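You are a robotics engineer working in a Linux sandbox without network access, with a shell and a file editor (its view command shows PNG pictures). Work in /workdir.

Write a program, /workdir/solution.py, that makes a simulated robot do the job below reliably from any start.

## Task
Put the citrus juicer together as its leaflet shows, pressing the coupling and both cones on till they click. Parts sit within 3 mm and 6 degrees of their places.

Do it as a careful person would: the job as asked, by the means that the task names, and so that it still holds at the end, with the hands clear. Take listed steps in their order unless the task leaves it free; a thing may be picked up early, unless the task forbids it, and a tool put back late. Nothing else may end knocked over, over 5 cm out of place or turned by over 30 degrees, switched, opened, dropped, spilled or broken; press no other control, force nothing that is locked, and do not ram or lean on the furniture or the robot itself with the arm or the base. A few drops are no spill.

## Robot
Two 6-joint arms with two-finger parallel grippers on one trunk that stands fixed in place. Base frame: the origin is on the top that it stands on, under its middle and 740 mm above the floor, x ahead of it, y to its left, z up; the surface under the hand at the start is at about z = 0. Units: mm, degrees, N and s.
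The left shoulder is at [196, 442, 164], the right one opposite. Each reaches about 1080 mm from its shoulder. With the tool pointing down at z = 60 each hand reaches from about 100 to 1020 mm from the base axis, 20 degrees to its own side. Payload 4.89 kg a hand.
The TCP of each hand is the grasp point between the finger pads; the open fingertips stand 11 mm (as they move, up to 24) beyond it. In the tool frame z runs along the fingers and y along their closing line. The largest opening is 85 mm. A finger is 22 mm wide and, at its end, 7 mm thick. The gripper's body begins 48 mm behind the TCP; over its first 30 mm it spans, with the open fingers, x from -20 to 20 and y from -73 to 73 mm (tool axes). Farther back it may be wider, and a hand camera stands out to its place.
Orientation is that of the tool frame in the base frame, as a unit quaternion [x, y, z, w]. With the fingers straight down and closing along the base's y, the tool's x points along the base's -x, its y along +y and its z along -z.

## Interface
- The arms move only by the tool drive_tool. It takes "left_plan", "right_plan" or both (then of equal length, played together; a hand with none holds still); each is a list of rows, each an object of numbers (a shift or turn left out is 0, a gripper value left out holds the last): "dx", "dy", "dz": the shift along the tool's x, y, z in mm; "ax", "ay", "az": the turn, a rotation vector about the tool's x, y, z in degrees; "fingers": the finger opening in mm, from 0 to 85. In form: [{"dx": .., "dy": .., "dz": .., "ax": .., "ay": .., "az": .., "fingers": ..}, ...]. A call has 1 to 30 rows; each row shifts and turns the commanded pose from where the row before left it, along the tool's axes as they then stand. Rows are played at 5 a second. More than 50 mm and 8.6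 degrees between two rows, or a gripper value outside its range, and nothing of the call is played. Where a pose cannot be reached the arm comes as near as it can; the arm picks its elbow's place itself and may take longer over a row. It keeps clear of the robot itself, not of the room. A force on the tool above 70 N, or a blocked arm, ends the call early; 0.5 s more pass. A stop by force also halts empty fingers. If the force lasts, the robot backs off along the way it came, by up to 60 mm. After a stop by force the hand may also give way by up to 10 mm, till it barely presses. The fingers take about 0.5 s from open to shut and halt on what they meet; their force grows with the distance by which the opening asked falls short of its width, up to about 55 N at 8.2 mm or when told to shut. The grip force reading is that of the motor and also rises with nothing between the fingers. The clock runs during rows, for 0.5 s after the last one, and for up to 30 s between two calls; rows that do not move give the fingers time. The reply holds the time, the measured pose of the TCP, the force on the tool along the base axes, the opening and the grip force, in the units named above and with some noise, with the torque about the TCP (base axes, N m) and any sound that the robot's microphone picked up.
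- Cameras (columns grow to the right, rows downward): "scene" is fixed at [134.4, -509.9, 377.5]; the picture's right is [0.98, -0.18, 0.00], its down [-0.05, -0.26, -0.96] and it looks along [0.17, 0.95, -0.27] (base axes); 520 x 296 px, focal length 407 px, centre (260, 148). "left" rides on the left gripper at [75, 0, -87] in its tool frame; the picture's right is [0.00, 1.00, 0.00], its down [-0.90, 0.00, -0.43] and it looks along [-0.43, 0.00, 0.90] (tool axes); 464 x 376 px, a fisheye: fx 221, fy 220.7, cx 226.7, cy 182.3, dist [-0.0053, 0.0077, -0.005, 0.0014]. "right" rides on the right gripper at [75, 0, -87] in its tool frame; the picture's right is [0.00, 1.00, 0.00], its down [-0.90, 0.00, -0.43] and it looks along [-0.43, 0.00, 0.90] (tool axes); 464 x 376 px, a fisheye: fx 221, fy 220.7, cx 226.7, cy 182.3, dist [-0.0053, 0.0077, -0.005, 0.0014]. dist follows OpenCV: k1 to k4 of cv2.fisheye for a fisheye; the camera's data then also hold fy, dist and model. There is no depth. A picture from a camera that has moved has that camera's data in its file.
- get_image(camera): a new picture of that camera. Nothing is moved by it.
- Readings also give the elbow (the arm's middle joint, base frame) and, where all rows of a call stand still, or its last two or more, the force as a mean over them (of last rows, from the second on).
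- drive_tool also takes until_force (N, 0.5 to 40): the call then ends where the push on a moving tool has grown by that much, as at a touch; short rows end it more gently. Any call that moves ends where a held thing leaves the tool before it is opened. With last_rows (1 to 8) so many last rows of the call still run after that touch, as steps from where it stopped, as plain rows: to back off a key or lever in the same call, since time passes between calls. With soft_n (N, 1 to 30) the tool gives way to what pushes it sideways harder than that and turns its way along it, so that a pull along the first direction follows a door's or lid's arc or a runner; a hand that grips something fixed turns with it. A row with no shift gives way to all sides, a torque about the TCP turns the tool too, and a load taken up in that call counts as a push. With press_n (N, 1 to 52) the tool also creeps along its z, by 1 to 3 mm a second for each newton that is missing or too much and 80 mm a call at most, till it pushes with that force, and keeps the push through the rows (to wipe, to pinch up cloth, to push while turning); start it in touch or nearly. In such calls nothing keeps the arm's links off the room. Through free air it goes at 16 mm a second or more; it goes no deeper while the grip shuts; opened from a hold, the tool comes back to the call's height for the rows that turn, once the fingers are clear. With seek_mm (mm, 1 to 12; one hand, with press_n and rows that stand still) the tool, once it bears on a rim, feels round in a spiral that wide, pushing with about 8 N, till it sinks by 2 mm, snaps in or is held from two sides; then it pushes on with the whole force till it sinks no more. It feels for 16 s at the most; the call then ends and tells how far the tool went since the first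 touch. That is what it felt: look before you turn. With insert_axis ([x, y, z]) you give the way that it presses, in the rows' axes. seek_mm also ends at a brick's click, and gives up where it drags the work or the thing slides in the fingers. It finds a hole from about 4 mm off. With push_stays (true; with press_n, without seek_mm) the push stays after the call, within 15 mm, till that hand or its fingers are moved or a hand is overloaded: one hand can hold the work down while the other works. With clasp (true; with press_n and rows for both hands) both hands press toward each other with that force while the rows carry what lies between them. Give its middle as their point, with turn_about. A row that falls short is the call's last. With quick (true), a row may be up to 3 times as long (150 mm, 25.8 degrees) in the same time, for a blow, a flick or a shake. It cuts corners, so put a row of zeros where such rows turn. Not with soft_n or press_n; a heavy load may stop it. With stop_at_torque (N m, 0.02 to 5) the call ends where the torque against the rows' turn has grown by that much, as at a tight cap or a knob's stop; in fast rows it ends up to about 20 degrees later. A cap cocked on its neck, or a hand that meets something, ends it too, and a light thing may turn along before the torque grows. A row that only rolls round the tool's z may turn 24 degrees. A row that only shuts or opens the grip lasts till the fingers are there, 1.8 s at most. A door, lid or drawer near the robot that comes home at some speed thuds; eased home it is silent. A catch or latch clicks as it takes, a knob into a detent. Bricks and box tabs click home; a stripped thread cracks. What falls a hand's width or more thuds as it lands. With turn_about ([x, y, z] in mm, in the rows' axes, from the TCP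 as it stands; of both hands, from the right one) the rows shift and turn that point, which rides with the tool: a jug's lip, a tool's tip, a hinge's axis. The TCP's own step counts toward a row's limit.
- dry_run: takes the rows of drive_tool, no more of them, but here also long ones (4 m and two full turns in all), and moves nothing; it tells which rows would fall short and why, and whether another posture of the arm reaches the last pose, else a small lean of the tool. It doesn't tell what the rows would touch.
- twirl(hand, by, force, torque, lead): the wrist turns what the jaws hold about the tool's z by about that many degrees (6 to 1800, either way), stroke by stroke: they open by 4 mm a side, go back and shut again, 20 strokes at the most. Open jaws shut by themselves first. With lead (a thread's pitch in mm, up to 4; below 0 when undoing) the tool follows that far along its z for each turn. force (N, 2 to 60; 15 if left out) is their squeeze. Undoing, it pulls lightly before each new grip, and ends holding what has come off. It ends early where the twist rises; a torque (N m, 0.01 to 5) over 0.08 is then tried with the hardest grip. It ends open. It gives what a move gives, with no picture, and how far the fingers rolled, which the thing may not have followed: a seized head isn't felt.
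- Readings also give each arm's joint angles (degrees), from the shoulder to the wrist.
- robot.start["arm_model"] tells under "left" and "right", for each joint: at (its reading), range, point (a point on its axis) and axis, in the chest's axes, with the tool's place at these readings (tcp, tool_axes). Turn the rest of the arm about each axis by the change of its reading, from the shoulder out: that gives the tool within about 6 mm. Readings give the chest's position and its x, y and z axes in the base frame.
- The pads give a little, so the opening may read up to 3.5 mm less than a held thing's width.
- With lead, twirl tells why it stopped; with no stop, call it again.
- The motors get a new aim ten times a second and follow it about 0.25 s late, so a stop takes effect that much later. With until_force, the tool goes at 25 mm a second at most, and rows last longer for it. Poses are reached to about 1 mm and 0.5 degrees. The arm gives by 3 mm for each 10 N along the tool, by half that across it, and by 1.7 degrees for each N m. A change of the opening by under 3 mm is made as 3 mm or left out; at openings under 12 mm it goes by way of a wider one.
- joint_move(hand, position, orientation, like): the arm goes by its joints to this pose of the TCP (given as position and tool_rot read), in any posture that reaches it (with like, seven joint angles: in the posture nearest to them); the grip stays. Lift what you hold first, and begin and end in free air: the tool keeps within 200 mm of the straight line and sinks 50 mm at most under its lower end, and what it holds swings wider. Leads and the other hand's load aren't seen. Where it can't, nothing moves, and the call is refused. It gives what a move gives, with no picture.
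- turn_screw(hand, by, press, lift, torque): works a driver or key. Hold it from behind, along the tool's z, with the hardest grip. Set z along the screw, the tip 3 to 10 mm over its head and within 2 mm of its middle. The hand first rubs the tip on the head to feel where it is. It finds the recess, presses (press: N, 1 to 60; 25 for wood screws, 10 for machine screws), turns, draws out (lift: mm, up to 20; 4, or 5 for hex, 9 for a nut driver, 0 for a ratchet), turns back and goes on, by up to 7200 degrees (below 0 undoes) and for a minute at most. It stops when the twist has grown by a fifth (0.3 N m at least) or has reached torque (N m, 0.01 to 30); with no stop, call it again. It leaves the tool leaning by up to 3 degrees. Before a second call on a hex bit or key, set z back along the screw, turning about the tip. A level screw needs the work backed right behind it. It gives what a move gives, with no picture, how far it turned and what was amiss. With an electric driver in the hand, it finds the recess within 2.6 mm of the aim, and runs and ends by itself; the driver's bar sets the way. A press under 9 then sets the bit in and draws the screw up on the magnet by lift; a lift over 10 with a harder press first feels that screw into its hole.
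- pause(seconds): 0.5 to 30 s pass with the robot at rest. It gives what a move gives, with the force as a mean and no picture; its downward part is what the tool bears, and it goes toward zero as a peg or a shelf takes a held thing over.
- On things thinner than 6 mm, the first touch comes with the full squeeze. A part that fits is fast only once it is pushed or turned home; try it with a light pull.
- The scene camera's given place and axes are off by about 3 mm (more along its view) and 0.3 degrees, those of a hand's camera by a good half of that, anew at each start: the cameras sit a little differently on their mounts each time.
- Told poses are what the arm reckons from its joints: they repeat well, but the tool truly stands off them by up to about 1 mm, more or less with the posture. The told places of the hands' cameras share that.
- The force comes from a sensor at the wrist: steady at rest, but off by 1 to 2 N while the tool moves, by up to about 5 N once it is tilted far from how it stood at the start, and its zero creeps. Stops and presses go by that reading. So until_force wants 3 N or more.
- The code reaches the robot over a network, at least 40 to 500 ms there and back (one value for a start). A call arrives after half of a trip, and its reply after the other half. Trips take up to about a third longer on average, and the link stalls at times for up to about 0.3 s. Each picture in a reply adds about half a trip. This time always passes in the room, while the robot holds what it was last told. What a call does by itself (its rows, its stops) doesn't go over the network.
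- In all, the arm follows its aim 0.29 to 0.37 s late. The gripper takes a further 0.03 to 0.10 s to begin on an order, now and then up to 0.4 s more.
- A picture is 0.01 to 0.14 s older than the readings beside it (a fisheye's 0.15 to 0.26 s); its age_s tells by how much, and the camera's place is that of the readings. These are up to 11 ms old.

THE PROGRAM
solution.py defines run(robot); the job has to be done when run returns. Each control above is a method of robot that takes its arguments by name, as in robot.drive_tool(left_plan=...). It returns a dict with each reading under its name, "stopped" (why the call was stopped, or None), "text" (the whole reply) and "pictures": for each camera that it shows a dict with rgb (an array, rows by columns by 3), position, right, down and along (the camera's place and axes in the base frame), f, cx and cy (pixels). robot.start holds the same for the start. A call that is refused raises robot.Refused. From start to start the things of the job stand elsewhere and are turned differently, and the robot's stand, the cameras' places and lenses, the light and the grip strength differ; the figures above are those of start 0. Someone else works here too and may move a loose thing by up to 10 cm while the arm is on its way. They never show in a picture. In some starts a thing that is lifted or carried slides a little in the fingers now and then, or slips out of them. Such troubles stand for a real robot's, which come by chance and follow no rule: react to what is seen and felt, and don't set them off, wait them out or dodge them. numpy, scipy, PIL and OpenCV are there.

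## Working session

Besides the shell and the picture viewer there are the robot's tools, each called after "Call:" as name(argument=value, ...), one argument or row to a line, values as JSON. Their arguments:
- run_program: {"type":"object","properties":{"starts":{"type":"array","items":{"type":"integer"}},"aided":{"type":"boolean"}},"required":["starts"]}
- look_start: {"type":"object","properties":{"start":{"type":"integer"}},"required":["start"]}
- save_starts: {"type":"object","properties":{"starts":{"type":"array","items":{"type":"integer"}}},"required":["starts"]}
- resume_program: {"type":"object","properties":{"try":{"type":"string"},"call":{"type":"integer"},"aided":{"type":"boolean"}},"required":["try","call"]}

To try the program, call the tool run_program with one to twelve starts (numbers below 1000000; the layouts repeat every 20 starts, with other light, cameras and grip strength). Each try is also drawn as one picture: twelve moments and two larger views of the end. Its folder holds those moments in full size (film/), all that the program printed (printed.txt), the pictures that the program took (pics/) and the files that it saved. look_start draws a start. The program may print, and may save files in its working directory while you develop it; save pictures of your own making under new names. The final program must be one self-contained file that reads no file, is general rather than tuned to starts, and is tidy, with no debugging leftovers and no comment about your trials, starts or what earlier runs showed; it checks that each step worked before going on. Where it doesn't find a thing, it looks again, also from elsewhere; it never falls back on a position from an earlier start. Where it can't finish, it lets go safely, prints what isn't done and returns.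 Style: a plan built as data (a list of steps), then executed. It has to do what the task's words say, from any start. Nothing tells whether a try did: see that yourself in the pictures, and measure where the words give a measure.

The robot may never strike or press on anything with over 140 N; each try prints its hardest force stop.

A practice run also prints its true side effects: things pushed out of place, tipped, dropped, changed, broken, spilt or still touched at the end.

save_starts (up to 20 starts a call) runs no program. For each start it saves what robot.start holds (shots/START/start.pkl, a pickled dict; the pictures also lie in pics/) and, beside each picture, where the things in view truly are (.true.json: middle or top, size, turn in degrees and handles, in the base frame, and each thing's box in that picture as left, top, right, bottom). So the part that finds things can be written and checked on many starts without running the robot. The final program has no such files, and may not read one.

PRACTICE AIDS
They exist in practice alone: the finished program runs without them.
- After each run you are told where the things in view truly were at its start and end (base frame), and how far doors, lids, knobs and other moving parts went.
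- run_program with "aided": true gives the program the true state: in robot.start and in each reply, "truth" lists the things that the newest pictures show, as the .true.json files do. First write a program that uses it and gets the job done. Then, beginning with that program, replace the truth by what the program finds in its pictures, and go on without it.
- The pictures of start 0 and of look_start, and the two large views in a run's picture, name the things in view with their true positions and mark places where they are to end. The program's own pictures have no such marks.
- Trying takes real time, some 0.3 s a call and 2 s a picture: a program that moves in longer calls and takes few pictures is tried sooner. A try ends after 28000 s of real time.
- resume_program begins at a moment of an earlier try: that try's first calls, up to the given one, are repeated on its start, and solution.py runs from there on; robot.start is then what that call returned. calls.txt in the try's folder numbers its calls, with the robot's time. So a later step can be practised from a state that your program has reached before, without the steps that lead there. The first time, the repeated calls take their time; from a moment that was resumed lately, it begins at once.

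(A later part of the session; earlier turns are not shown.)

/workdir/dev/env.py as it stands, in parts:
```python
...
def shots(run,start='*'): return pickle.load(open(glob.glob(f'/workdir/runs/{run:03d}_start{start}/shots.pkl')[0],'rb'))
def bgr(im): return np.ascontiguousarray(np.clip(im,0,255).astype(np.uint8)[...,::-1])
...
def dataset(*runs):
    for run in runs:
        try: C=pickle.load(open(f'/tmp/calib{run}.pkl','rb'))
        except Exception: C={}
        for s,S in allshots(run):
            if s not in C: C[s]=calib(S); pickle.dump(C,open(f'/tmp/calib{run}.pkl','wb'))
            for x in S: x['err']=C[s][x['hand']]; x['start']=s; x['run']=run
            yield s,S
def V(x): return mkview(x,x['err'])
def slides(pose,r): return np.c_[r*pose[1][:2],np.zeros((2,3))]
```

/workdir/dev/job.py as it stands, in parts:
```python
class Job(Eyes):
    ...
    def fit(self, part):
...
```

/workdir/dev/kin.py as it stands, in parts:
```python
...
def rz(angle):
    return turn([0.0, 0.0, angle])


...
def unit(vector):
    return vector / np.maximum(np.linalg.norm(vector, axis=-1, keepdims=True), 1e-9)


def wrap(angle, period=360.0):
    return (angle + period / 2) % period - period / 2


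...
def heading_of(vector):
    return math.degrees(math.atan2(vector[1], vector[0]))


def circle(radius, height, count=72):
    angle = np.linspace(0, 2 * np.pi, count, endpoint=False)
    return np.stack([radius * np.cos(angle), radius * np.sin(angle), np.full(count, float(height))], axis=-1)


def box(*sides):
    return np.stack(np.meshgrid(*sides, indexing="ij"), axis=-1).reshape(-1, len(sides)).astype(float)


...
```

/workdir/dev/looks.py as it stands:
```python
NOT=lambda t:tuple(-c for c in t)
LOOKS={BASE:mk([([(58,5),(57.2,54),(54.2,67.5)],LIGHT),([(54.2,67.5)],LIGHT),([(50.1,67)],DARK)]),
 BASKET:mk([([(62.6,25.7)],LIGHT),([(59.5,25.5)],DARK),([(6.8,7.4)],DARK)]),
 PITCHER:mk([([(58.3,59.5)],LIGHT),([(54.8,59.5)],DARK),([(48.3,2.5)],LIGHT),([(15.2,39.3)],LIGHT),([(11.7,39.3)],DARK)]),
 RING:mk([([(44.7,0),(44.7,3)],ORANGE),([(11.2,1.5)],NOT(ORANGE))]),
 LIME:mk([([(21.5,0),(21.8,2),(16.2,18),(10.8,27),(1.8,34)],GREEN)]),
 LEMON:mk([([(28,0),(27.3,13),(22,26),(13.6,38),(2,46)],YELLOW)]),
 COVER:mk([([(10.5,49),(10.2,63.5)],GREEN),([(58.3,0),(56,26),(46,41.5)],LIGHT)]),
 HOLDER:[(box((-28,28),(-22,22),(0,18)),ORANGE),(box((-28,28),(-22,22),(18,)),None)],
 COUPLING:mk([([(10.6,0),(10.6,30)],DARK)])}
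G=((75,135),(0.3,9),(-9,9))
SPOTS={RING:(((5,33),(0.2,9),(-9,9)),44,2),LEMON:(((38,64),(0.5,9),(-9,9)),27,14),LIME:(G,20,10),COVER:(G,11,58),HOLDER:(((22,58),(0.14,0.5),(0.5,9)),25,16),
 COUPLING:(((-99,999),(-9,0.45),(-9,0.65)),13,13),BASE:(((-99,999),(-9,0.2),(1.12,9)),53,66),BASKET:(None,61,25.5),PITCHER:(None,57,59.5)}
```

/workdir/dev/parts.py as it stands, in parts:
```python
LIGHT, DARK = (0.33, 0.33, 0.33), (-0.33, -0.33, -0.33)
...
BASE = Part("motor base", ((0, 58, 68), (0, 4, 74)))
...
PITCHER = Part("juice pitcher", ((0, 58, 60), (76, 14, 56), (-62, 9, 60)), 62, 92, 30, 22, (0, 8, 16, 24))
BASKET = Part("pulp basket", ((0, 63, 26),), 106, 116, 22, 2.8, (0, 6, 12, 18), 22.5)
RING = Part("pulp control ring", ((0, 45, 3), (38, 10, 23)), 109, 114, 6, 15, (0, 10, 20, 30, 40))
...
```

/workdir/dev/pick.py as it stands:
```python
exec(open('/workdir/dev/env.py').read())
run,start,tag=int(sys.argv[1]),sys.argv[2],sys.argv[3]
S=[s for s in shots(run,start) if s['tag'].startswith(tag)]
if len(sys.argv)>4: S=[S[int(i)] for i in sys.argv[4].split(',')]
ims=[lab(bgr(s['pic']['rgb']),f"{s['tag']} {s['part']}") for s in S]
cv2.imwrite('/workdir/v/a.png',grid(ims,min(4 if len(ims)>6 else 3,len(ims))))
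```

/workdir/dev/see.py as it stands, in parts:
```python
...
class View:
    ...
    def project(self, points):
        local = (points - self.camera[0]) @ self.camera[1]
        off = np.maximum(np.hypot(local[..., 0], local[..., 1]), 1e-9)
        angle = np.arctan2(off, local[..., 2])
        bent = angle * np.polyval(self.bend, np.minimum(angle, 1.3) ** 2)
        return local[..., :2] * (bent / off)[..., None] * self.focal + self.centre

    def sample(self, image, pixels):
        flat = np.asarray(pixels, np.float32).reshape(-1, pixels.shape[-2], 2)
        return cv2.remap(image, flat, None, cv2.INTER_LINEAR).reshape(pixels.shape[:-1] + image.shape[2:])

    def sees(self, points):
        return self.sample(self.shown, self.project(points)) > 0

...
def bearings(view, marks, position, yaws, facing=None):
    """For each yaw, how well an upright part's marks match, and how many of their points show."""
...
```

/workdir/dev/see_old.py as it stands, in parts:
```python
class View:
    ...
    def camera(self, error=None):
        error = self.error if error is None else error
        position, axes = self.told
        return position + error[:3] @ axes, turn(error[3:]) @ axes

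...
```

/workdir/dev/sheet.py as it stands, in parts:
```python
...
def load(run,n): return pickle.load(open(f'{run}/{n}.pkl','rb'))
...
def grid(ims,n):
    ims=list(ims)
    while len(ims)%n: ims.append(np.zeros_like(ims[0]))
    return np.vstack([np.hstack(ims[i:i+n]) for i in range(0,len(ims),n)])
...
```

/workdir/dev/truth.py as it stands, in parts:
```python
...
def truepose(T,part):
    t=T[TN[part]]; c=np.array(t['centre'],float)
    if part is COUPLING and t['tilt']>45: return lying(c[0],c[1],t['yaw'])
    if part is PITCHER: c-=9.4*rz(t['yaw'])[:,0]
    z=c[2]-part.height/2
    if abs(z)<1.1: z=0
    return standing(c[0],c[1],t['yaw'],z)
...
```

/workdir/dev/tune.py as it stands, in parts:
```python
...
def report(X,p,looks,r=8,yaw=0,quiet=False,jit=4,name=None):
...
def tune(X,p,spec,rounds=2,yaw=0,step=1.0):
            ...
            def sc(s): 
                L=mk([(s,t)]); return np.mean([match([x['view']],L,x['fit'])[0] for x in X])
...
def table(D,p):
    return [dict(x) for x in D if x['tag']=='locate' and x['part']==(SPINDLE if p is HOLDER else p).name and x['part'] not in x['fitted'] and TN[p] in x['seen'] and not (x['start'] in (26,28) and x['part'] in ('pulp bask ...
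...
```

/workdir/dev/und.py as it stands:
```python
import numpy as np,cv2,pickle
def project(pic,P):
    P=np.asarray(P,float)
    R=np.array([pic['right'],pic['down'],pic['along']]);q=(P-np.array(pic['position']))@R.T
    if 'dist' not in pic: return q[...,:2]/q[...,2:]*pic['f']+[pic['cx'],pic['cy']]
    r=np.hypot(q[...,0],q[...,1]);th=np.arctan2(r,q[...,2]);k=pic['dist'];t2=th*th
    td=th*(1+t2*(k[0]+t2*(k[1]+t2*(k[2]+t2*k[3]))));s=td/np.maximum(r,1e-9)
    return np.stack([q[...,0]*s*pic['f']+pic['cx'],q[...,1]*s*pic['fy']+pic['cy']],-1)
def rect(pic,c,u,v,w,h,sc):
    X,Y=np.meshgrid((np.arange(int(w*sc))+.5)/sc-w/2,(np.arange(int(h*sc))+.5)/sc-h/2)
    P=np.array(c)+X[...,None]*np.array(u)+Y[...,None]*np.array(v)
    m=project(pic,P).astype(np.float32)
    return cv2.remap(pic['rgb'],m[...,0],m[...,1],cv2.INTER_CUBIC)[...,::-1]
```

```bash
cd /workdir; cat dev/sheet.py; ls runs; ls runs/021_start20; ls start0/pics; cat runs/021_start20/log.txt | head -120
```

```text
import sys,pickle,cv2,numpy as np,glob
sys.path.insert(0,'/workdir/dev')
from und import *
def load(run,n): return pickle.load(open(f'{run}/{n}.pkl','rb'))
def persp(pic,c,w,px=500):
    c=np.array(c,float);d=c-pic['position'];d/=np.linalg.norm(d)
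    if abs(d[2])>0.99: u=np.array([0,-1.,0]);u-=d*(u@d)
    else: u=np.cross(d,[0,0,1.])
    u/=np.linalg.norm(u);v=np.cross(d,u)
    im=np.ascontiguousarray(rect(pic,c,u,v,w,w,px/w+1e-6))
    return im
def grid(ims,n):
    ims=list(ims)
    while len(ims)%n: ims.append(np.zeros_like(ims[0]))
    return np.vstack([np.hstack(ims[i:i+n]) for i in range(0,len(ims),n)])
def lab(im,t):
    cv2.putText(im,t,(4,16),0,0.5,(0,255,255),1);return im
002_start13
003_start13
004_start13
005_start13
006_start9
007_start9
008_start1
009_start0
009_start5
009_start9
010_start1
010_start10
010_start11
010_start2
010_start3
010_start4
010_start6
010_start7
010_start8
011_start12
011_start13
011_start14
011_start15
011_start16
011_start17
011_start18
011_start19
012_start10
013_start10
014_start10
015_start10
016_start10
017_start10
018_start10
019_start10
020_start0
020_start1
020_start10
020_start17
020_start3
020_start5
021_start20
021_start22
021_start23
021_start24
021_start25
021_start26
021_start27
021_start28
021_start29
021_start31
021_start32
021_start37
calls.txt
film
film.png
log.txt
pics
printed.txt
shots.pkl
solution.py
000_left.json
000_left.png
000_right.json
000_right.png
000_scene.json
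000_scene.png
37 l drive coupling     at pick      z=24.4 F=[-0.1, -0.2, -0.1] gap=36.4 
39 l drive coupling     closed       z=24.6 F=[-0.5, -0.3, 0.2] gap=21.6 
42 l drive coupling     lifted       z=134.5 F=[-0.1, 0.0, -0.8] gap=21.6 inhand [ 0.4 -0.   0.1] yaw 0 tilt 91
46 l drive coupling     over rest    z=134.4 F=[-0.1, -0.5, -0.3] gap=21.6 inhand [ 0.3 -1.  -0. ] yaw 0 tilt 90
50 l                    down 0.4     z=24.8 F=[-0.2, -0.5, 0.4] gap=21.6 
   (kept yaw)
   MOVED drive coupling [3. 0.] [427.00961894 397.5         11.        ] [428.00961894 400.5         11.        ] True
   (kept yaw)
62 l drive coupling     at pick      z=26.9 F=[0.1, -0.7, 1.8] gap=36.4 
64 l drive coupling     closed       z=27.0 F=[-0.7, -1.0, 1.8] gap=22.1 
68 l drive coupling     lifted       z=137.4 F=[-0.9, -1.1, 1.0] gap=22.1 inhand [-0.4 -1.   0.3] yaw 0 tilt 90
   placed motor base [0. 0. 0.] yaw 0 0
73 l drive coupling     over seat    z=177.2 F=[-5.2, -5.2, 0.6] gap=22.1 inhand [-0.  -0.1 -0.3] yaw -19 tilt 1
78 l drive coupling     touch 9.0    z=97.4 F=[-5.1, -4.6, -0.7] gap=22.1 
79 l                      push       z=97.5 F=[-5.8, -5.0, 4.7] gap=22.1 
80 l                      push       z=97.0 F=[-5.6, -5.1, 8.2] gap=22.1 
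81 l                      push       z=96.6 F=[-5.8, -4.8, 10.7] gap=22.1 
   stopped stopped in row 5 (left hand): it sank and bears again, or is held from two sides; the commanded pose is now the measured one
89 l                    sought       z=93.3 F=[-5.0, -4.8, 2.1] gap=22.1 
90 l                      push       z=93.3 F=[-5.5, -5.3, 5.6] gap=22.1 
91 l                      push       z=93.2 F=[-6.1, -5.4, 13.7] gap=22.1 
94 l                      push       z=93.1 F=[-5.6, -5.2, 5.7] gap=22.1 
95 l                      push       z=93.0 F=[-6.2, -5.4, 14.1] gap=22.1 
96 l                      push       z=92.8 F=[-6.2, -5.6, 17.9] gap=22.1 
97 l                      push       z=92.3 F=[-6.6, -2.9, 22.2] gap=22.1 
98 l drive coupling     in 3.9       z=92.3 F=[-5.5, -4.8, 1.7] gap=22.1 inhand [-0.2  0.6 -0.1] yaw -19 tilt 3 SLID
102 l drive coupling     left         z=137.2 F=[-5.9, -4.5, 0.1] gap=30.7 
109 l drive coupling     on top 5.5   z=121.5 F=[-0.1, -0.6, 0.3] gap=7.5 
110 l                      push       z=121.5 F=[-0.9, -1.0, 2.7] gap=7.5 
111 l                      push       z=121.4 F=[-1.0, -0.8, 8.0] gap=7.5 
112 l                      push       z=121.3 F=[-3.1, -0.4, 11.2] gap=7.5 
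113 l                      push       z=121.2 F=[-3.0, -1.8, 16.2] gap=7.5 
114 l                      push       z=121.2 F=[-2.7, -1.2, 19.2] gap=7.5 
115 l                      push       z=121.1 F=[-3.4, -1.0, 21.5] gap=7.5 
116 l                      push       z=118.4 F=[-2.3, -1.2, 20.6] gap=7.5 
   heard snap
117 l                      push       z=116.7 F=[-2.2, -1.3, 19.9] gap=7.5 
   placed drive coupling [0. 0. 0.] yaw 21 0
RETRY the right arm finds no way
   search drive spindle [209.0, 456.0, 31.0] -65.0 0 True
RETRY the right arm finds no way
   search drive spindle [209.0, 456.0, 31.0] -65.0 0 True
144 r drive spindle      at pick      z=51.3 F=[1.0, -0.5, 0.6] gap=27.6 
146 r drive spindle      closed       z=51.5 F=[0.7, -0.6, 0.6] gap=12.7 
150 r drive spindle      lifted       z=161.9 F=[0.1, -0.7, 0.2] gap=12.7 inhand [0.3 0.1 0.6] yaw 0 tilt 0
   placed motor base [0. 0. 0.] yaw 0 0
164 r drive spindle      over seat    z=213.9 F=[0.3, 0.2, -0.9] gap=12.7 inhand [ 1.2 -1.   0.4] yaw 1 tilt 0
169 r drive spindle      touch 12.9   z=136.2 F=[0.9, -0.4, -1.5] gap=12.7 
170 r                      push       z=136.6 F=[0.0, -3.4, 2.1] gap=12.7 
171 r                      push       z=134.1 F=[0.5, -0.5, -0.6] gap=12.7 
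172 r                      push       z=132.4 F=[2.3, -1.3, 0.5] gap=12.7 
173 r                      push       z=131.2 F=[0.5, -0.6, 0.2] gap=12.7 
174 r                      push       z=129.1 F=[-0.1, -1.0, -0.4] gap=12.7 
175 r                      push       z=127.7 F=[0.2, -0.5, -0.5] gap=12.7 
176 r                      push       z=126.7 F=[0.3, -0.2, -0.4] gap=12.7 
177 r                      push       z=124.5 F=[0.3, 0.1, -0.5] gap=12.7 
178 r                      push       z=123.7 F=[0.3, -0.5, 0.4] gap=12.7 
180 r                      push       z=123.7 F=[-0.5, -0.9, 4.4] gap=12.7 
181 r                      push       z=123.7 F=[-0.3, -1.4, 6.1] gap=12.7 
182 r                      push       z=123.7 F=[-0.9, -2.7, 10.4] gap=12.7 
183 r drive spindle      in 0.4       z=123.7 F=[0.4, -0.4, 0.4] gap=12.7 inhand [ 0.7 -0.7  0.3] yaw 1 tilt 0
187 r drive spindle      left         z=168.6 F=[0.3, -0.4, -0.4] gap=21.3 
   placed drive spindle [0. 0. 0.] yaw 1 0
206 l juice pitcher      at pick      z=45.2 F=[-0.3, -0.2, -0.3] gap=44.5 
208 l juice pitcher      closed       z=45.4 F=[-0.7, -0.1, 0.4] gap=29.9 
212 l juice pitcher      lifted       z=154.8 F=[-0.1, -0.8, -1.8] gap=29.9 inhand [ 0.6 -0.1 -0.4] yaw -0 tilt 0
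   placed motor base [0. 0. 0.] yaw 0 0
215 l juice pitcher      over seat    z=197.7 F=[0.7, 0.1, -1.3] gap=29.9 inhand [0.3 0.4 0.5] yaw 0 tilt 0
222 l juice pitcher      touch 30.3   z=137.5 F=[-0.3, -0.5, 1.1] gap=29.9 
223 l                      push       z=137.5 F=[-1.3, -0.2, 3.6] gap=29.9 
224 l                      push       z=137.5 F=[-2.0, -0.1, 6.3] gap=29.9 
225 l                      push       z=137.5 F=[-0.4, -0.9, 10.7] gap=29.9 
   stopped stopped in row 5 (left hand): it sank and bears again, or is held from two sides; the commanded pose is now the measured one
232 l                    sought       z=107.4 F=[0.0, -0.2, 0.7] gap=29.9 
233 l                      push       z=107.4 F=[-0.7, -0.4, 3.3] gap=29.9 
234 l                      push       z=107.4 F=[-2.5, -0.1, 9.4] gap=29.9 
235 l juice pitcher      in 0.2       z=107.4 F=[0.3, -0.2, 0.7] gap=29.9 inhand [0.2 0.1 0.2] yaw 0 tilt 0
239 l juice pitcher      left         z=152.3 F=[-0.6, -0.6, -0.1] gap=38.7 
   placed juice pitcher [0.6 0.  0. ] yaw 0 0
256 r pulp basket        at pick      z=26.3 F=[0.3, 0.3, 0.4] gap=35.9 
258 r pulp basket        closed       z=27.2 F=[0.4, 0.3, 2.5] gap=22.1 
261 r pulp basket        lifted       z=135.9 F=[1.0, -0.2, -0.3] gap=22.1 inhand [-1.   0.6  0.6] yaw -0 tilt 0
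   placed motor base [0. 0. 0.] yaw 0 0
269 r pulp basket        over seat    z=221.8 F=[0.4, -0.4, 0.0] gap=22.1 inhand [-0.8  0.8  0.5] yaw 0 tilt 0
275 r pulp basket        touch 0.8    z=133.1 F=[0.3, 0.1, 1.3] gap=22.1 
275 r pulp basket        in 0.8       z=133.1 F=[0.3, 0.1, 1.3] gap=22.1 inhand [-1.   0.6  0.8] yaw -0 tilt 0
278 r pulp basket        left         z=177.9 F=[0.2, -0.5, 0.1] gap=30.4 
   placed pulp basket [0. 1. 0.] yaw 0 0
290 r pulp control ring  at pick      z=40.7 F=[0.1, 0.2, 0.1] gap=19.5 
292 r pulp control ring  closed       z=40.9 F=[0.0, 0.2, -0.1] gap=6.0 
296 r pulp control ring  lifted       z=151.0 F=[0.3, 0.0, -0.2] gap=6.0 inhand [ 0.3 -0.6 -0.2] yaw -0 tilt 0
   placed motor base [0. 0. 0.] yaw 0 0
299 r pulp control ring  over seat    z=239.6 F=[0.3, 0.1, -0.5] gap=6.0 inhand [-0.1  0.4 -0.3] yaw 0 tilt 1
305 r pulp control ring  touch 0.1    z=149.8 F=[-0.1, 0.3, 0.7] gap=6.0 
305 r pulp control ring  in 0.1       z=149.8 F=[-0.1, 0.3, 0.7] gap=6.0 inhand [ 0.3  0.7 -0.5] yaw 0 tilt 0
308 r pulp control ring  left         z=195.1 F=[0.5, 0.0, -0.4] gap=14.0 
   placed pulp control ring [1.  0.  0.5] yaw 0 0
328 l lime cone          at pick      z=25.2 F=[0.3, -0.4, 0.4] gap=50.7 
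330 l lime cone          closed       z=26.4 F=[-0.7, -0.5, 2.9] gap=35.9 
334 l lime cone          lifted       z=135.4 F=[-0.6, -0.7, -1.0] gap=35.9 inhand [-0.5 -0.3  1.2] yaw -0 tilt 0
   placed motor base [0. 0. 0.] yaw 0 0
343 l lime cone          over seat    z=230.7 F=[-0.3, -1.0, -0.6] gap=35.9 inhand [-0.4  0.7  1.5] yaw 1 tilt 0
349 l lime cone          touch 2.6    z=143.8 F=[-0.3, -0.9, 1.5] gap=35.9 
350 l                      push       z=143.6 F=[0.7, -0.2, 4.5] gap=35.9 
351 l                      push       z=143.5 F=[-0.3, -0.5, 7.9] gap=35.9 
352 l                      push       z=143.4 F=[0.1, -0.7, 10.2] gap=35.9 
354 l                      push       z=143.3 F=[0.1, -0.4, 4.8] gap=35.9 
355 l                      push       z=143.2 F=[-0.7, 0.1, 8.3] gap=35.9 
356 l                      push       z=143.2 F=[0.1, -0.2, 10.3] gap=35.9 
358 l                      push       z=143.0 F=[-0.6, -0.7, 15.8] gap=35.9 
359 l                      push       z=142.7 F=[-1.8, -0.8, 19.0] gap=35.9 
360 l                      push       z=142.7 F=[-1.5, 0.6, 21.7] gap=35.9 
361 l lime cone          in 2.1       z=143.3 F=[-0.7, -0.4, 3.5] gap=35.9 inhand [-0.5  0.1  1.1] yaw 1 tilt 0
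365 l lime cone          left         z=187.4 F=[0.0, -0.1, -0.8] gap=44.5 
370 l lime cone          on top -0.2  z=170.8 F=[-0.8, -0.7, 1.0] gap=12.5 
372 l                      push       z=170.8 F=[-1.0, -0.8, 2.4] gap=12.5 
373 l                      push       z=170.5 F=[-0.8, -0.7, 7.0] gap=12.7 
374 l                      push       z=170.3 F=[-0.9, -1.0, 9.9] gap=12.7 
375 l                      push       z=170.1 F=[-0.6, -1.2, 12.4] gap=12.7 
376 l                      push       z=169.9 F=[-0.4, -1.2, 17.1] gap=13.3 
```

View /workdir/start0/pics/000_scene.png

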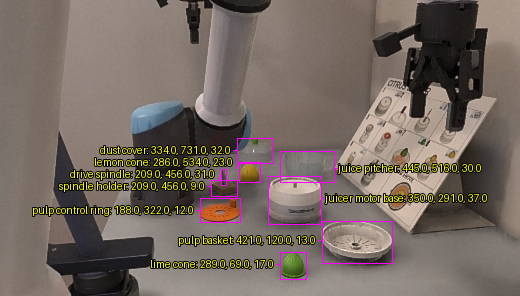

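```bash
cd /workdir && python3 dev/pick.py 21 20 locate 0,1,2,3,4,5,6,7,8,9,10,11 && python3 -c "
import pickle
S=pickle.load(open('runs/021_start20/shots.pkl','rb'))
print([(s['tag'],s['part']) for s in S if s['tag']=='locate'])
print(S[0]['truth'].get('pulp control ring'))
print({k:v for k,v in S[0]['pic'].items() if k!='rgb'})
print(S[10]['state'].keys())
"
```

```text
[('locate', 'drive coupling'), ('locate', 'drive coupling'), ('locate', 'drive coupling'), ('locate', 'drive coupling'), ('locate', 'motor base'), ('locate', 'drive coupling'), ('locate', 'drive spindle'), ('locate', 'drive spindle'), ('locate', 'motor base'), ('locate', 'drive spindle'), ('locate', 'juice pitcher'), ('locate', 'juice pitcher'), ('locate', 'motor base'), ('locate', 'juice pitcher'), ('locate', 'pulp basket'), ('locate', 'pulp basket'), ('locate', 'motor base'), ('locate', 'pulp basket'), ('locate', 'pulp control ring'), ('locate', 'pulp control ring'), ('locate', 'motor base'), ('locate', 'pulp control ring'), ('locate', 'lime cone'), ('locate', 'lime cone'), ('locate', 'motor base'), ('locate', 'lime cone'), ('locate', 'lemon cone'), ('locate', 'lemon cone'), ('locate', 'motor base'), ('locate', 'lemon cone'), ('locate', 'dust cover'), ('locate', 'dust cover'), ('locate', 'motor base'), ('locate', 'dust cover')]
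{'name': 'pulp control ring', 'centre': [188.0, 322.0, 12.0], 'size': [90.0, 90.0, 23.0], 'yaw': 35.0, 'tilt': 0, 'foot_top_z': [0.0, 23.0]}
{'position': array([ 314.5, -279.4,  431.3]), 'right': array([-4.5e-03,  1.0e+00, -4.0e-04]), 'down': array([0.9728, 0.0045, 0.2315]), 'along': array([ 2.315e-01,  7.000e-04, -9.728e-01]), 'f': 221.0, 'cx': 226.7, 'cy': 182.3, 'fy': 220.7, 'dist': array([-0.0053,  0.0077, -0.005 ,  0.0014]), 'model': 'fisheye', 'age_s': 0.183}
dict_keys(['stopped', 'time_s', 'left_position', 'left_tool_rot', 'left_force', 'left_wrist_torque', 'left_finger_gap', 'left_gripper_force', 'left_joint angles', 'left_elbow', 'right_position', 'right_tool_rot', 'right_force', 'right_wrist_torque', 'right_finger_gap', 'right_gripper_force', 'right_joint angles', 'right_elbow', "left joints allow a turn about the tool's z of", 'chest position', 'chest axes'])
```

View /workdir/v/a.png

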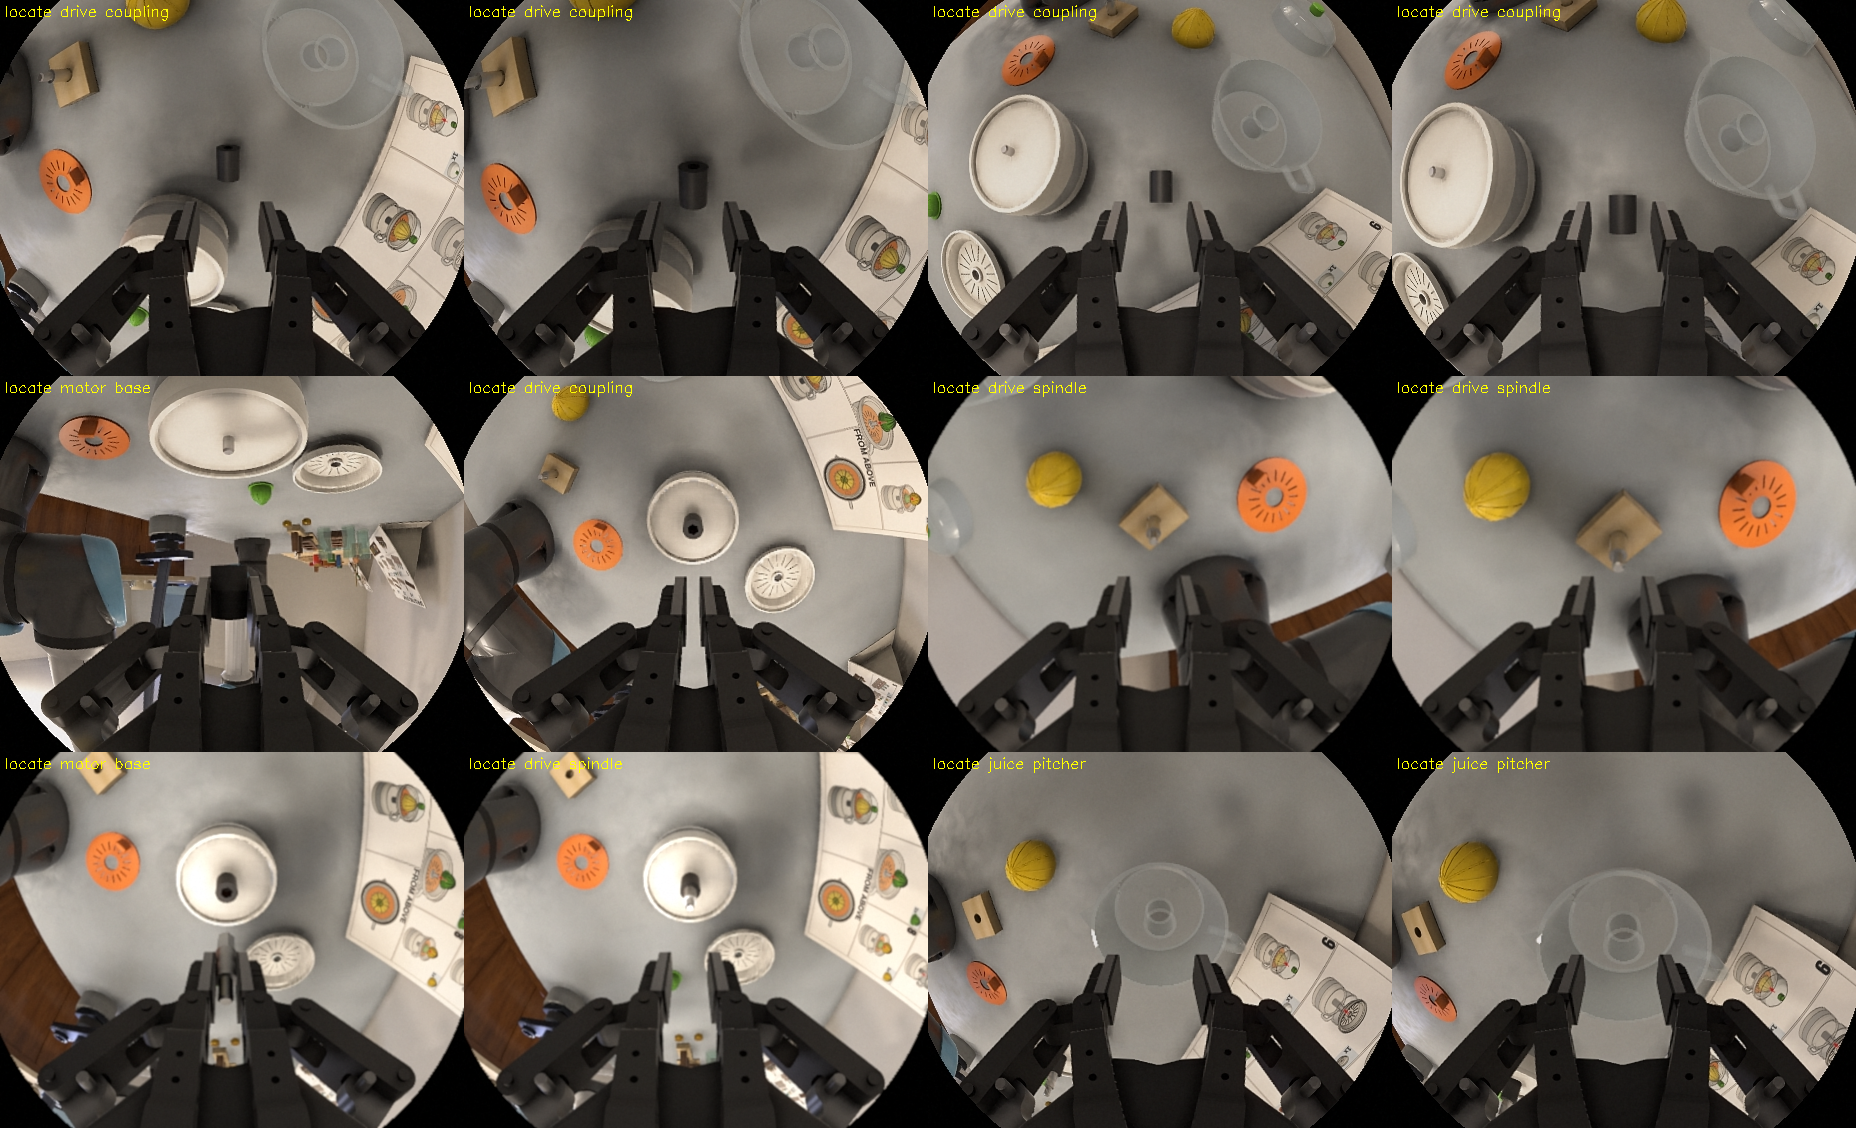

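```bash
cd /workdir && cat >> dev/looks.py <<'EOF'
SPOTS.update({BASKET:(None,60.5,25.5),PITCHER:(None,56.5,59.5),BASE:(None,52,67.5)})
def slots(inner,outer,z): return [(box((inner,outer),(-1.25,1.25),(z,))@rz(a).T,DARK) for a in range(0,360,45)]
MARKS={PITCHER:[(box((55,82),(-3.5,3.5),(13,19.5)),LIGHT),(box((55,91),(-2.5,2.5),(12,56)),LIGHT)],
 RING:[(box((35.5,41),(-8,8),(2,22)),None),(box((36,41),(-8,8),(21,)),LIGHT)]}
EOF
cat > /tmp/t1.py <<'EOF'
exec(open('/workdir/dev/tune.py').read()); exec(open('/workdir/dev/looks.py').read())
D=[x for s,S in dataset(20,21) for x in S]
yaws=np.arange(0,360,2.0)
for p in (PITCHER,RING):
    X=table(D,p); report(X,p,LOOKS[p])
    t0=time.time()
    for x in X:
        r=bearings(x['view'],MARKS[p],x['fit'][0],yaws); sc=r[0]/(r[1]+10); i=sc.argmax()
        ty=heading_of(x['true'][1][:,0]); far=np.abs(wrap(yaws-ty))>10
        print(x['start'],'err %.0f score %.2f false %.2f n %d'%(wrap(yaws[i]-ty),sc[~far].max(),sc[far].max(),r[1][int(ty/2)%180]),end=' | ')
    print((time.time()-t0)/len(X))
EOF
python3 /tmp/t1.py
```

```text
juice pitcher      16 mean [0.2  0.39 0.   0.5 ] std [0.48 0.57 0.   0.03] max 1.4 0.0 min score 0.45
1 err -1 score 0.33 false 0.13 n 74 | 1 err -1 score 0.32 false 0.19 n 70 | 10 err -1 score 0.33 false 0.12 n 74 | 10 err -1 score 0.31 false 0.10 n 69 | 20 err 0 score 0.33 false 0.13 n 75 | 20 err -2 score 0.27 false 0.12 n 78 | 24 err 1 score 0.32 false 0.12 n 20 | 24 err 21 score 0.00 false 0.16 n 0 | 25 err 0 score 0.39 false 0.14 n 74 | 25 err 0 score 0.34 false 0.15 n 72 | 26 err 1 score 0.24 false 0.16 n 76 | 26 err -51 score 0.27 false 0.27 n 78 | 28 err -1 score 0.29 false 0.11 n 19 | 28 err -71 score 0.05 false 0.19 n 0 | 32 err 0 score 0.31 false 0.11 n 74 | 32 err 0 score 0.32 false 0.19 n 74 |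 0.02352510392665863
pulp control ring  20 mean [ 0.5  -0.03  0.    0.89] std [0.61 0.58 0.   0.02] max 1.9 0.0 min score 0.82
1 err -2 score 0.46 false 0.22 n 38 | 1 err -2 score 0.33 false 0.18 n 38 | 10 err -1 score 0.46 false 0.18 n 37 | 10 err -1 score 0.46 false 0.18 n 38 | 20 err 1 score 0.31 false 0.18 n 36 | 20 err 1 score 0.39 false 0.22 n 37 | 24 err 0 score 0.38 false 0.13 n 38 | 24 err 0 score 0.29 false 0.10 n 38 | 25 err 0 score 0.08 false 0.03 n 38 | 25 err 2 score 0.21 false 0.10 n 39 | 25 err 0 score 0.21 false 0.13 n 40 | 25 err 0 score 0.23 false 0.07 n 41 | 25 err 0 score 0.42 false 0.15 n 37 | 25 err 0 score 0.38 false 0.14 n 38 | 26 err 0 score 0.51 false 0.20 n 37 | 26 err -2 score 0.46 false 0.22 n 38 | 28 err 0 score 0.33 false 0.14 n 37 | 28 err -2 score 0.30 false 0.22 n 38 | 32 err 1 score 0.37 false 0.18 n 37 | 32 err 1 score 0.28 false 0.11 n 38 | 0.029447972774505615
```

```bash
cd /workdir && cat > /tmp/t2.py <<'EOF'
exec(open('/workdir/dev/tune.py').read()); exec(open('/workdir/dev/looks.py').read())
D=[x for s,S in dataset(20,21) for x in S]
ims=[]
for x in D:
    if 'juicer motor base' not in x['seen']: continue
    t=truepose(x['truth'],BASE); cam=x['pic']['position']; c=t[0]+t[1]@[0,-58,29]
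    f=unit(cam-c)@t[1]@[0,-1,0]; d=np.linalg.norm(cam-c)
    if f>0.5 and d<330:
        v=V(x)
        if not v.sees(c[None])[0]: continue
        a=np.radians(np.arange(-150,-30,0.4)); z=np.arange(68,0,-0.4)
        P=np.stack([57.8*np.cos(a)+0*z[:,None],57.8*np.sin(a)+0*z[:,None],z[:,None]+0*a],-1)
        im=bgr(v.sample(v.rgb,v.project(t[0]+P@t[1].T)))
        ims.append(lab(im,'%d f%.2f d%.0f'%(x['start'],f,d)))
print(len(ims)); ims=ims[::max(1,len(ims)//24)][:24]
cv2.imwrite('/workdir/v/a.png',grid(ims,6))
EOF
python3 /tmp/t2.py
```

```text
52
```

View /workdir/v/a.png

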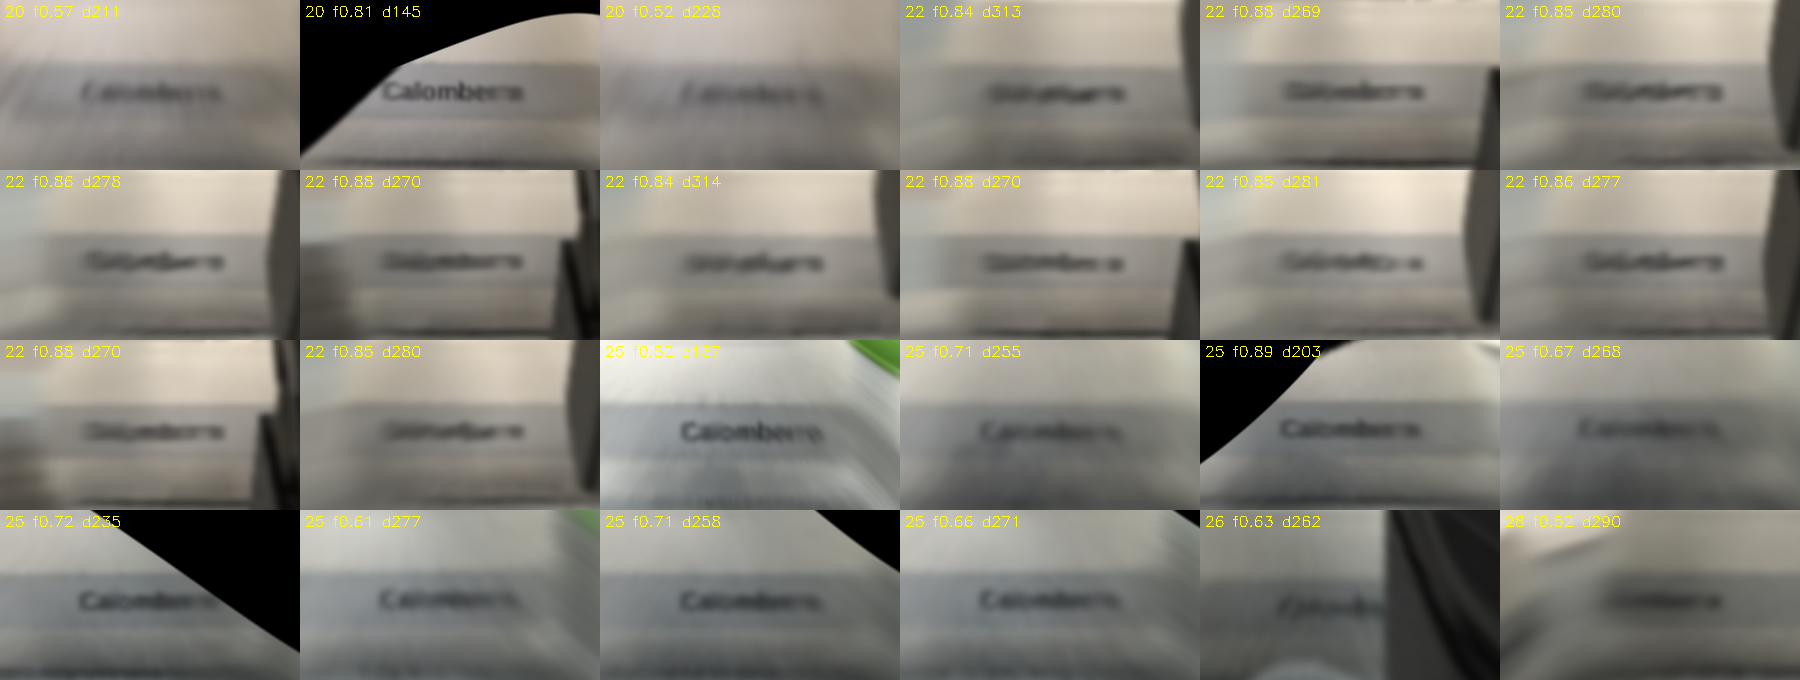

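```bash
cd /workdir && cat > /tmp/t3.py <<'EOF'
exec(open('/workdir/dev/tune.py').read()); exec(open('/workdir/dev/looks.py').read())
YAWS=np.arange(0,360,2.0)
def lettering(view,position):
    rings=np.stack([circle(57.8,z,len(YAWS)) for z in (24,29.5,32.5,38)])@rz(-90).T
    rays=view.camera[0]-position-rings[1]
    sharp=(unit(rays)*unit(rings[1]*[1,1,0])).sum(-1)*view.focal[0]/np.linalg.norm(rays,axis=-1)
    light=view.sample(view.rgb,view.project(position+rings)).mean(-1)+1
    weight=view.sees(position+rings).all(0)*np.clip(4*sharp-1.2,0,1)
    dark=np.clip((1-light[1:3].mean(0)/light[[0,3]].min(0))/0.12,0,1)
    return [ndimage.uniform_filter1d(v,29,mode='wrap') for v in (weight*(2*dark-1),weight)]
for s,S in dataset(20,21):
    E=np.zeros(180);N=np.zeros(180);out=[]
    for x in S:
        if 'juicer motor base' not in x['seen'] or x['fitted'][-1]!='motor base' or x['held']: continue
        t=truepose(x['truth'],BASE); v=V(x); p,sc=fit([v],LOOKS[BASE],t,slides(t,3))
        e,n=lettering(v,p[0]); E+=e;N+=n; ty=heading_of(t[1][:,0]); far=np.abs(wrap(YAWS-ty))>60
        i=int(round(ty/2))%180
        if n[i]>0.1 or e.max()>0.03: out.append('%s n%.2f e%.2f err%.0f f%.2f'%(x['tag'][:3],n[i],e[i],wrap(YAWS[e.argmax()]-ty),e[far].max()))
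    print(s,'total %.2f err %.0f false %.2f'%(E[i],wrap(YAWS[E.argmax()]-ty),E[far].max()),' | '.join(out[:7]))
EOF
python3 /tmp/t3.py
```

```text
0 total 0.00 err -70 false 0.00 
1 total 0.00 err -168 false 0.00 
10 total 0.00 err -47 false 0.00 
17 total -0.00 err -9 false -0.00 
3 total -0.00 err -39 false -0.00 
5 total 0.55 err 1 false -0.00 loc n0.45 e0.29 err1 f-0.00 | loc n0.04 e0.04 err5 f0.00 | loc n0.12 e0.12 err5 f-0.00 | tro n0.10 e0.10 err5 f0.00
20 total 0.00 err -112 false 0.00 
22 total 16.32 err 1 false 0.00 loc n0.82 e0.61 err1 f0.00 | loc n0.91 e0.88 err1 f0.00 | at  n0.92 e0.85 err3 f0.00 | clo n0.93 e0.85 err-1 f0.00 | sea n0.88 e0.86 err1 f0.00 | loc n0.82 e0.16 err-17 f0.00 | loc n0.90 e0.89 err1 f0.00
23 total 0.00 err -21 false 0.00 
24 total 0.00 err -87 false 0.00 
25 total 2.63 err 1 false 0.00 loc n0.48 e0.34 err9 f0.00 | loc n0.67 e0.56 err1 f0.00 | at  n0.93 e0.84 err1 f-0.00 | clo n0.93 e0.89 err1 f0.00
26 total -0.16 err 163 false 0.00 
27 total 0.00 err -130 false 0.00 
28 total 1.22 err -2 false 0.00 loc n0.16 e-0.16 err128 f0.00 | loc n0.34 e0.11 err-2 f0.00 | at  n0.44 e0.40 err-2 f0.00 | clo n0.44 e0.39 err-2 f0.00 | loc n0.52 e0.49 err0 f0.00
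29 total 0.09 err 1 false 0.00 loc n0.19 e-0.08 err23 f0.00 | loc n0.17 e0.12 err1 f0.00 | loc n0.14 e0.06 err1 f0.00
31 total -0.00 err -59 false -0.00 
32 total 0.00 err -31 false 0.00 
37 total -0.00 err -1 false -0.00 
```

```bash
cd /workdir && cat > /tmp/t4.py <<'EOF'
exec(open('/workdir/dev/tune.py').read()); exec(open('/workdir/dev/looks.py').read())
YAWS=np.arange(0,360,2.0)
for p in (PITCHER,RING):
  print(p.name)
  for s,S in dataset(9,10,11,21):
    X=[x for x in S if x['tag']=='survey']; T={}
    for x in X: T.update(x['truth'])
    t=truepose(T,p); ty=heading_of(t[1][:,0]); W=[V(x) for x in X]
    W=sorted([v for v in W if v.sees(t[0][None])[0]],key=lambda v:np.linalg.norm(v.camera[0]-t[0]))[:3]
    q,sc=fit(W,LOOKS[p],(t[0]+[3,-2,0],t[1]),slides(t,8))
    r=sum(bearings(v,MARKS[p],q[0],YAWS) for v in W); e=r[0]/(r[1]+20); far=np.abs(wrap(YAWS-ty))>12
    print(s,'d%.1f sc%.2f err %.0f true %.2f false %.2f'%(np.linalg.norm(q[0]-t[0]),sc,wrap(YAWS[e.argmax()]-ty),e[~far].max(),e[far].max()),end=' | ')
  print()
EOF
python3 /tmp/t4.py
```

```text
juice pitcher
0 d1.3 sc0.35 err 0 true 0.32 false 0.12 | 5 d1.0 sc0.32 err 0 true 0.32 false 0.09 | 9 d3.4 sc0.26 err 132 true 0.03 false 0.10 | 1 d1.5 sc0.27 err 1 true 0.28 false 0.08 | 10 d2.4 sc0.21 err 1 true 0.34 false 0.10 | 11 d2.9 sc0.30 err 0 true 0.34 false 0.07 | 2 d0.8 sc0.24 err -1 true 0.35 false 0.09 | 3 d2.1 sc0.30 err 1 true 0.26 false 0.10 | 4 d1.8 sc0.37 err -1 true 0.31 false 0.09 | 6 d2.0 sc0.33 err 1 true 0.37 false 0.10 | 7 d2.1 sc0.19 err 1 true 0.23 false 0.13 | 8 d0.8 sc0.21 err 1 true 0.37 false 0.08 | 12 d0.4 sc0.24 err 2 true 0.27 false 0.09 | 13 d1.3 sc0.26 err 0 true 0.33 false 0.11 | 14 d1.4 sc0.30 err 1 true 0.25 false 0.06 | 15 d1.4 sc0.28 err 0 true 0.38 false 0.06 | 16 d2.3 sc0.27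 err 0 true 0.31 false 0.09 | 17 d1.4 sc0.29 err -1 true 0.29 false 0.06 | 18 d0.8 sc0.23 err 1 true 0.31 false 0.12 | 19 d0.4 sc0.24 err -1 true 0.20 false 0.08 | 20 d3.8 sc0.34 err 0 true 0.31 false 0.14 | 22 d0.7 sc0.28 err 2 true 0.30 false 0.10 | 23 d1.1 sc0.26 err -1 true 0.22 false 0.09 | 24 d2.1 sc0.36 err 1 true 0.34 false 0.08 | 25 d1.1 sc0.33 err 0 true 0.33 false 0.09 | 26 d1.7 sc0.27 err 1 true 0.37 false 0.09 | 27 d0.7 sc0.24 err 1 true 0.18 false 0.14 | 28 d0.6 sc0.24 err 1 true 0.37 false 0.08 | 29 d1.5 sc0.26 err 134 true 0.04 false 0.09 | 31 d1.3 sc0.27 err 0 true 0.29 false 0.12 | 32 d1.6 sc0.28 err 0 true 0.28 false 0.09 | 37 d0.9 sc0.37 err 1 true 0.37 false 0.07 | 
pulp control ring
0 d0.4 sc0.90 err -1 true 0.15 false 0.04 | 5 d0.4 sc0.89 err 0 true 0.18 false 0.04 | 9 d1.8 sc0.91 err 0 true 0.15 false 0.05 | 1 d0.7 sc0.90 err 0 true 0.13 false 0.02 | 10 d3.1 sc0.89 err -1 true 0.15 false 0.07 | 11 d0.9 sc0.87 err -1 true 0.24 false 0.04 | 2 d2.4 sc0.87 err 0 true 0.18 false 0.06 | 3 d2.1 sc0.88 err 0 true 0.13 false 0.03 | 4 d2.0 sc0.90 err 0 true 0.17 false 0.01 | 6 d1.3 sc0.87 err -2 true 0.13 false 0.00 | 7 d3.1 sc0.88 err -1 true 0.15 false 0.03 | 8 d1.8 sc0.91 err 0 true 0.19 false 0.03 | 12 d2.8 sc0.89 err -1 true 0.14 false 0.01 | 13 d3.7 sc0.91 err -1 true 0.15 false 0.03 | 14 d1.3 sc0.91 err 1 true 0.15 false 0.01 | 15 d2.4 sc0.85 err 1 true 0.14 false 0.02 | 16 d1.5 sc0.89 err 0 true 0.14 false 0.01 | 17 d0.9 sc0.87 err 1 true 0.21 false 0.04 | 18 d3.1 sc0.85 err 0 true 0.15 false 0.03 | 19 d1.4 sc0.90 err 0 true 0.17 false 0.01 | 20 d2.9 sc0.91 err -1 true 0.16 false 0.03 | 22 d1.0 sc0.89 err 0 true 0.20 false 0.10 | 23 d0.8 sc0.84 err 2 true 0.09 false 0.02 | 24 d2.0 sc0.86 err 0 true 0.11 false 0.01 | 25 d0.7 sc0.92 err 0 true 0.19 false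 0.03 | 26 d1.7 sc0.90 err 0 true 0.12 false -0.00 | 27 d3.0 sc0.85 err -1 true 0.15 false 0.02 | 28 d2.8 sc0.91 err 0 true 0.18 false 0.05 | 29 d1.2 sc0.91 err 0 true 0.14 false 0.04 | 31 d1.2 sc0.70 err 1 true 0.15 false 0.06 | 32 d1.7 sc0.91 err -1 true 0.15 false 0.02 | 37 d0.5 sc0.78 err -1 true 0.13 false 0.03 | 
```

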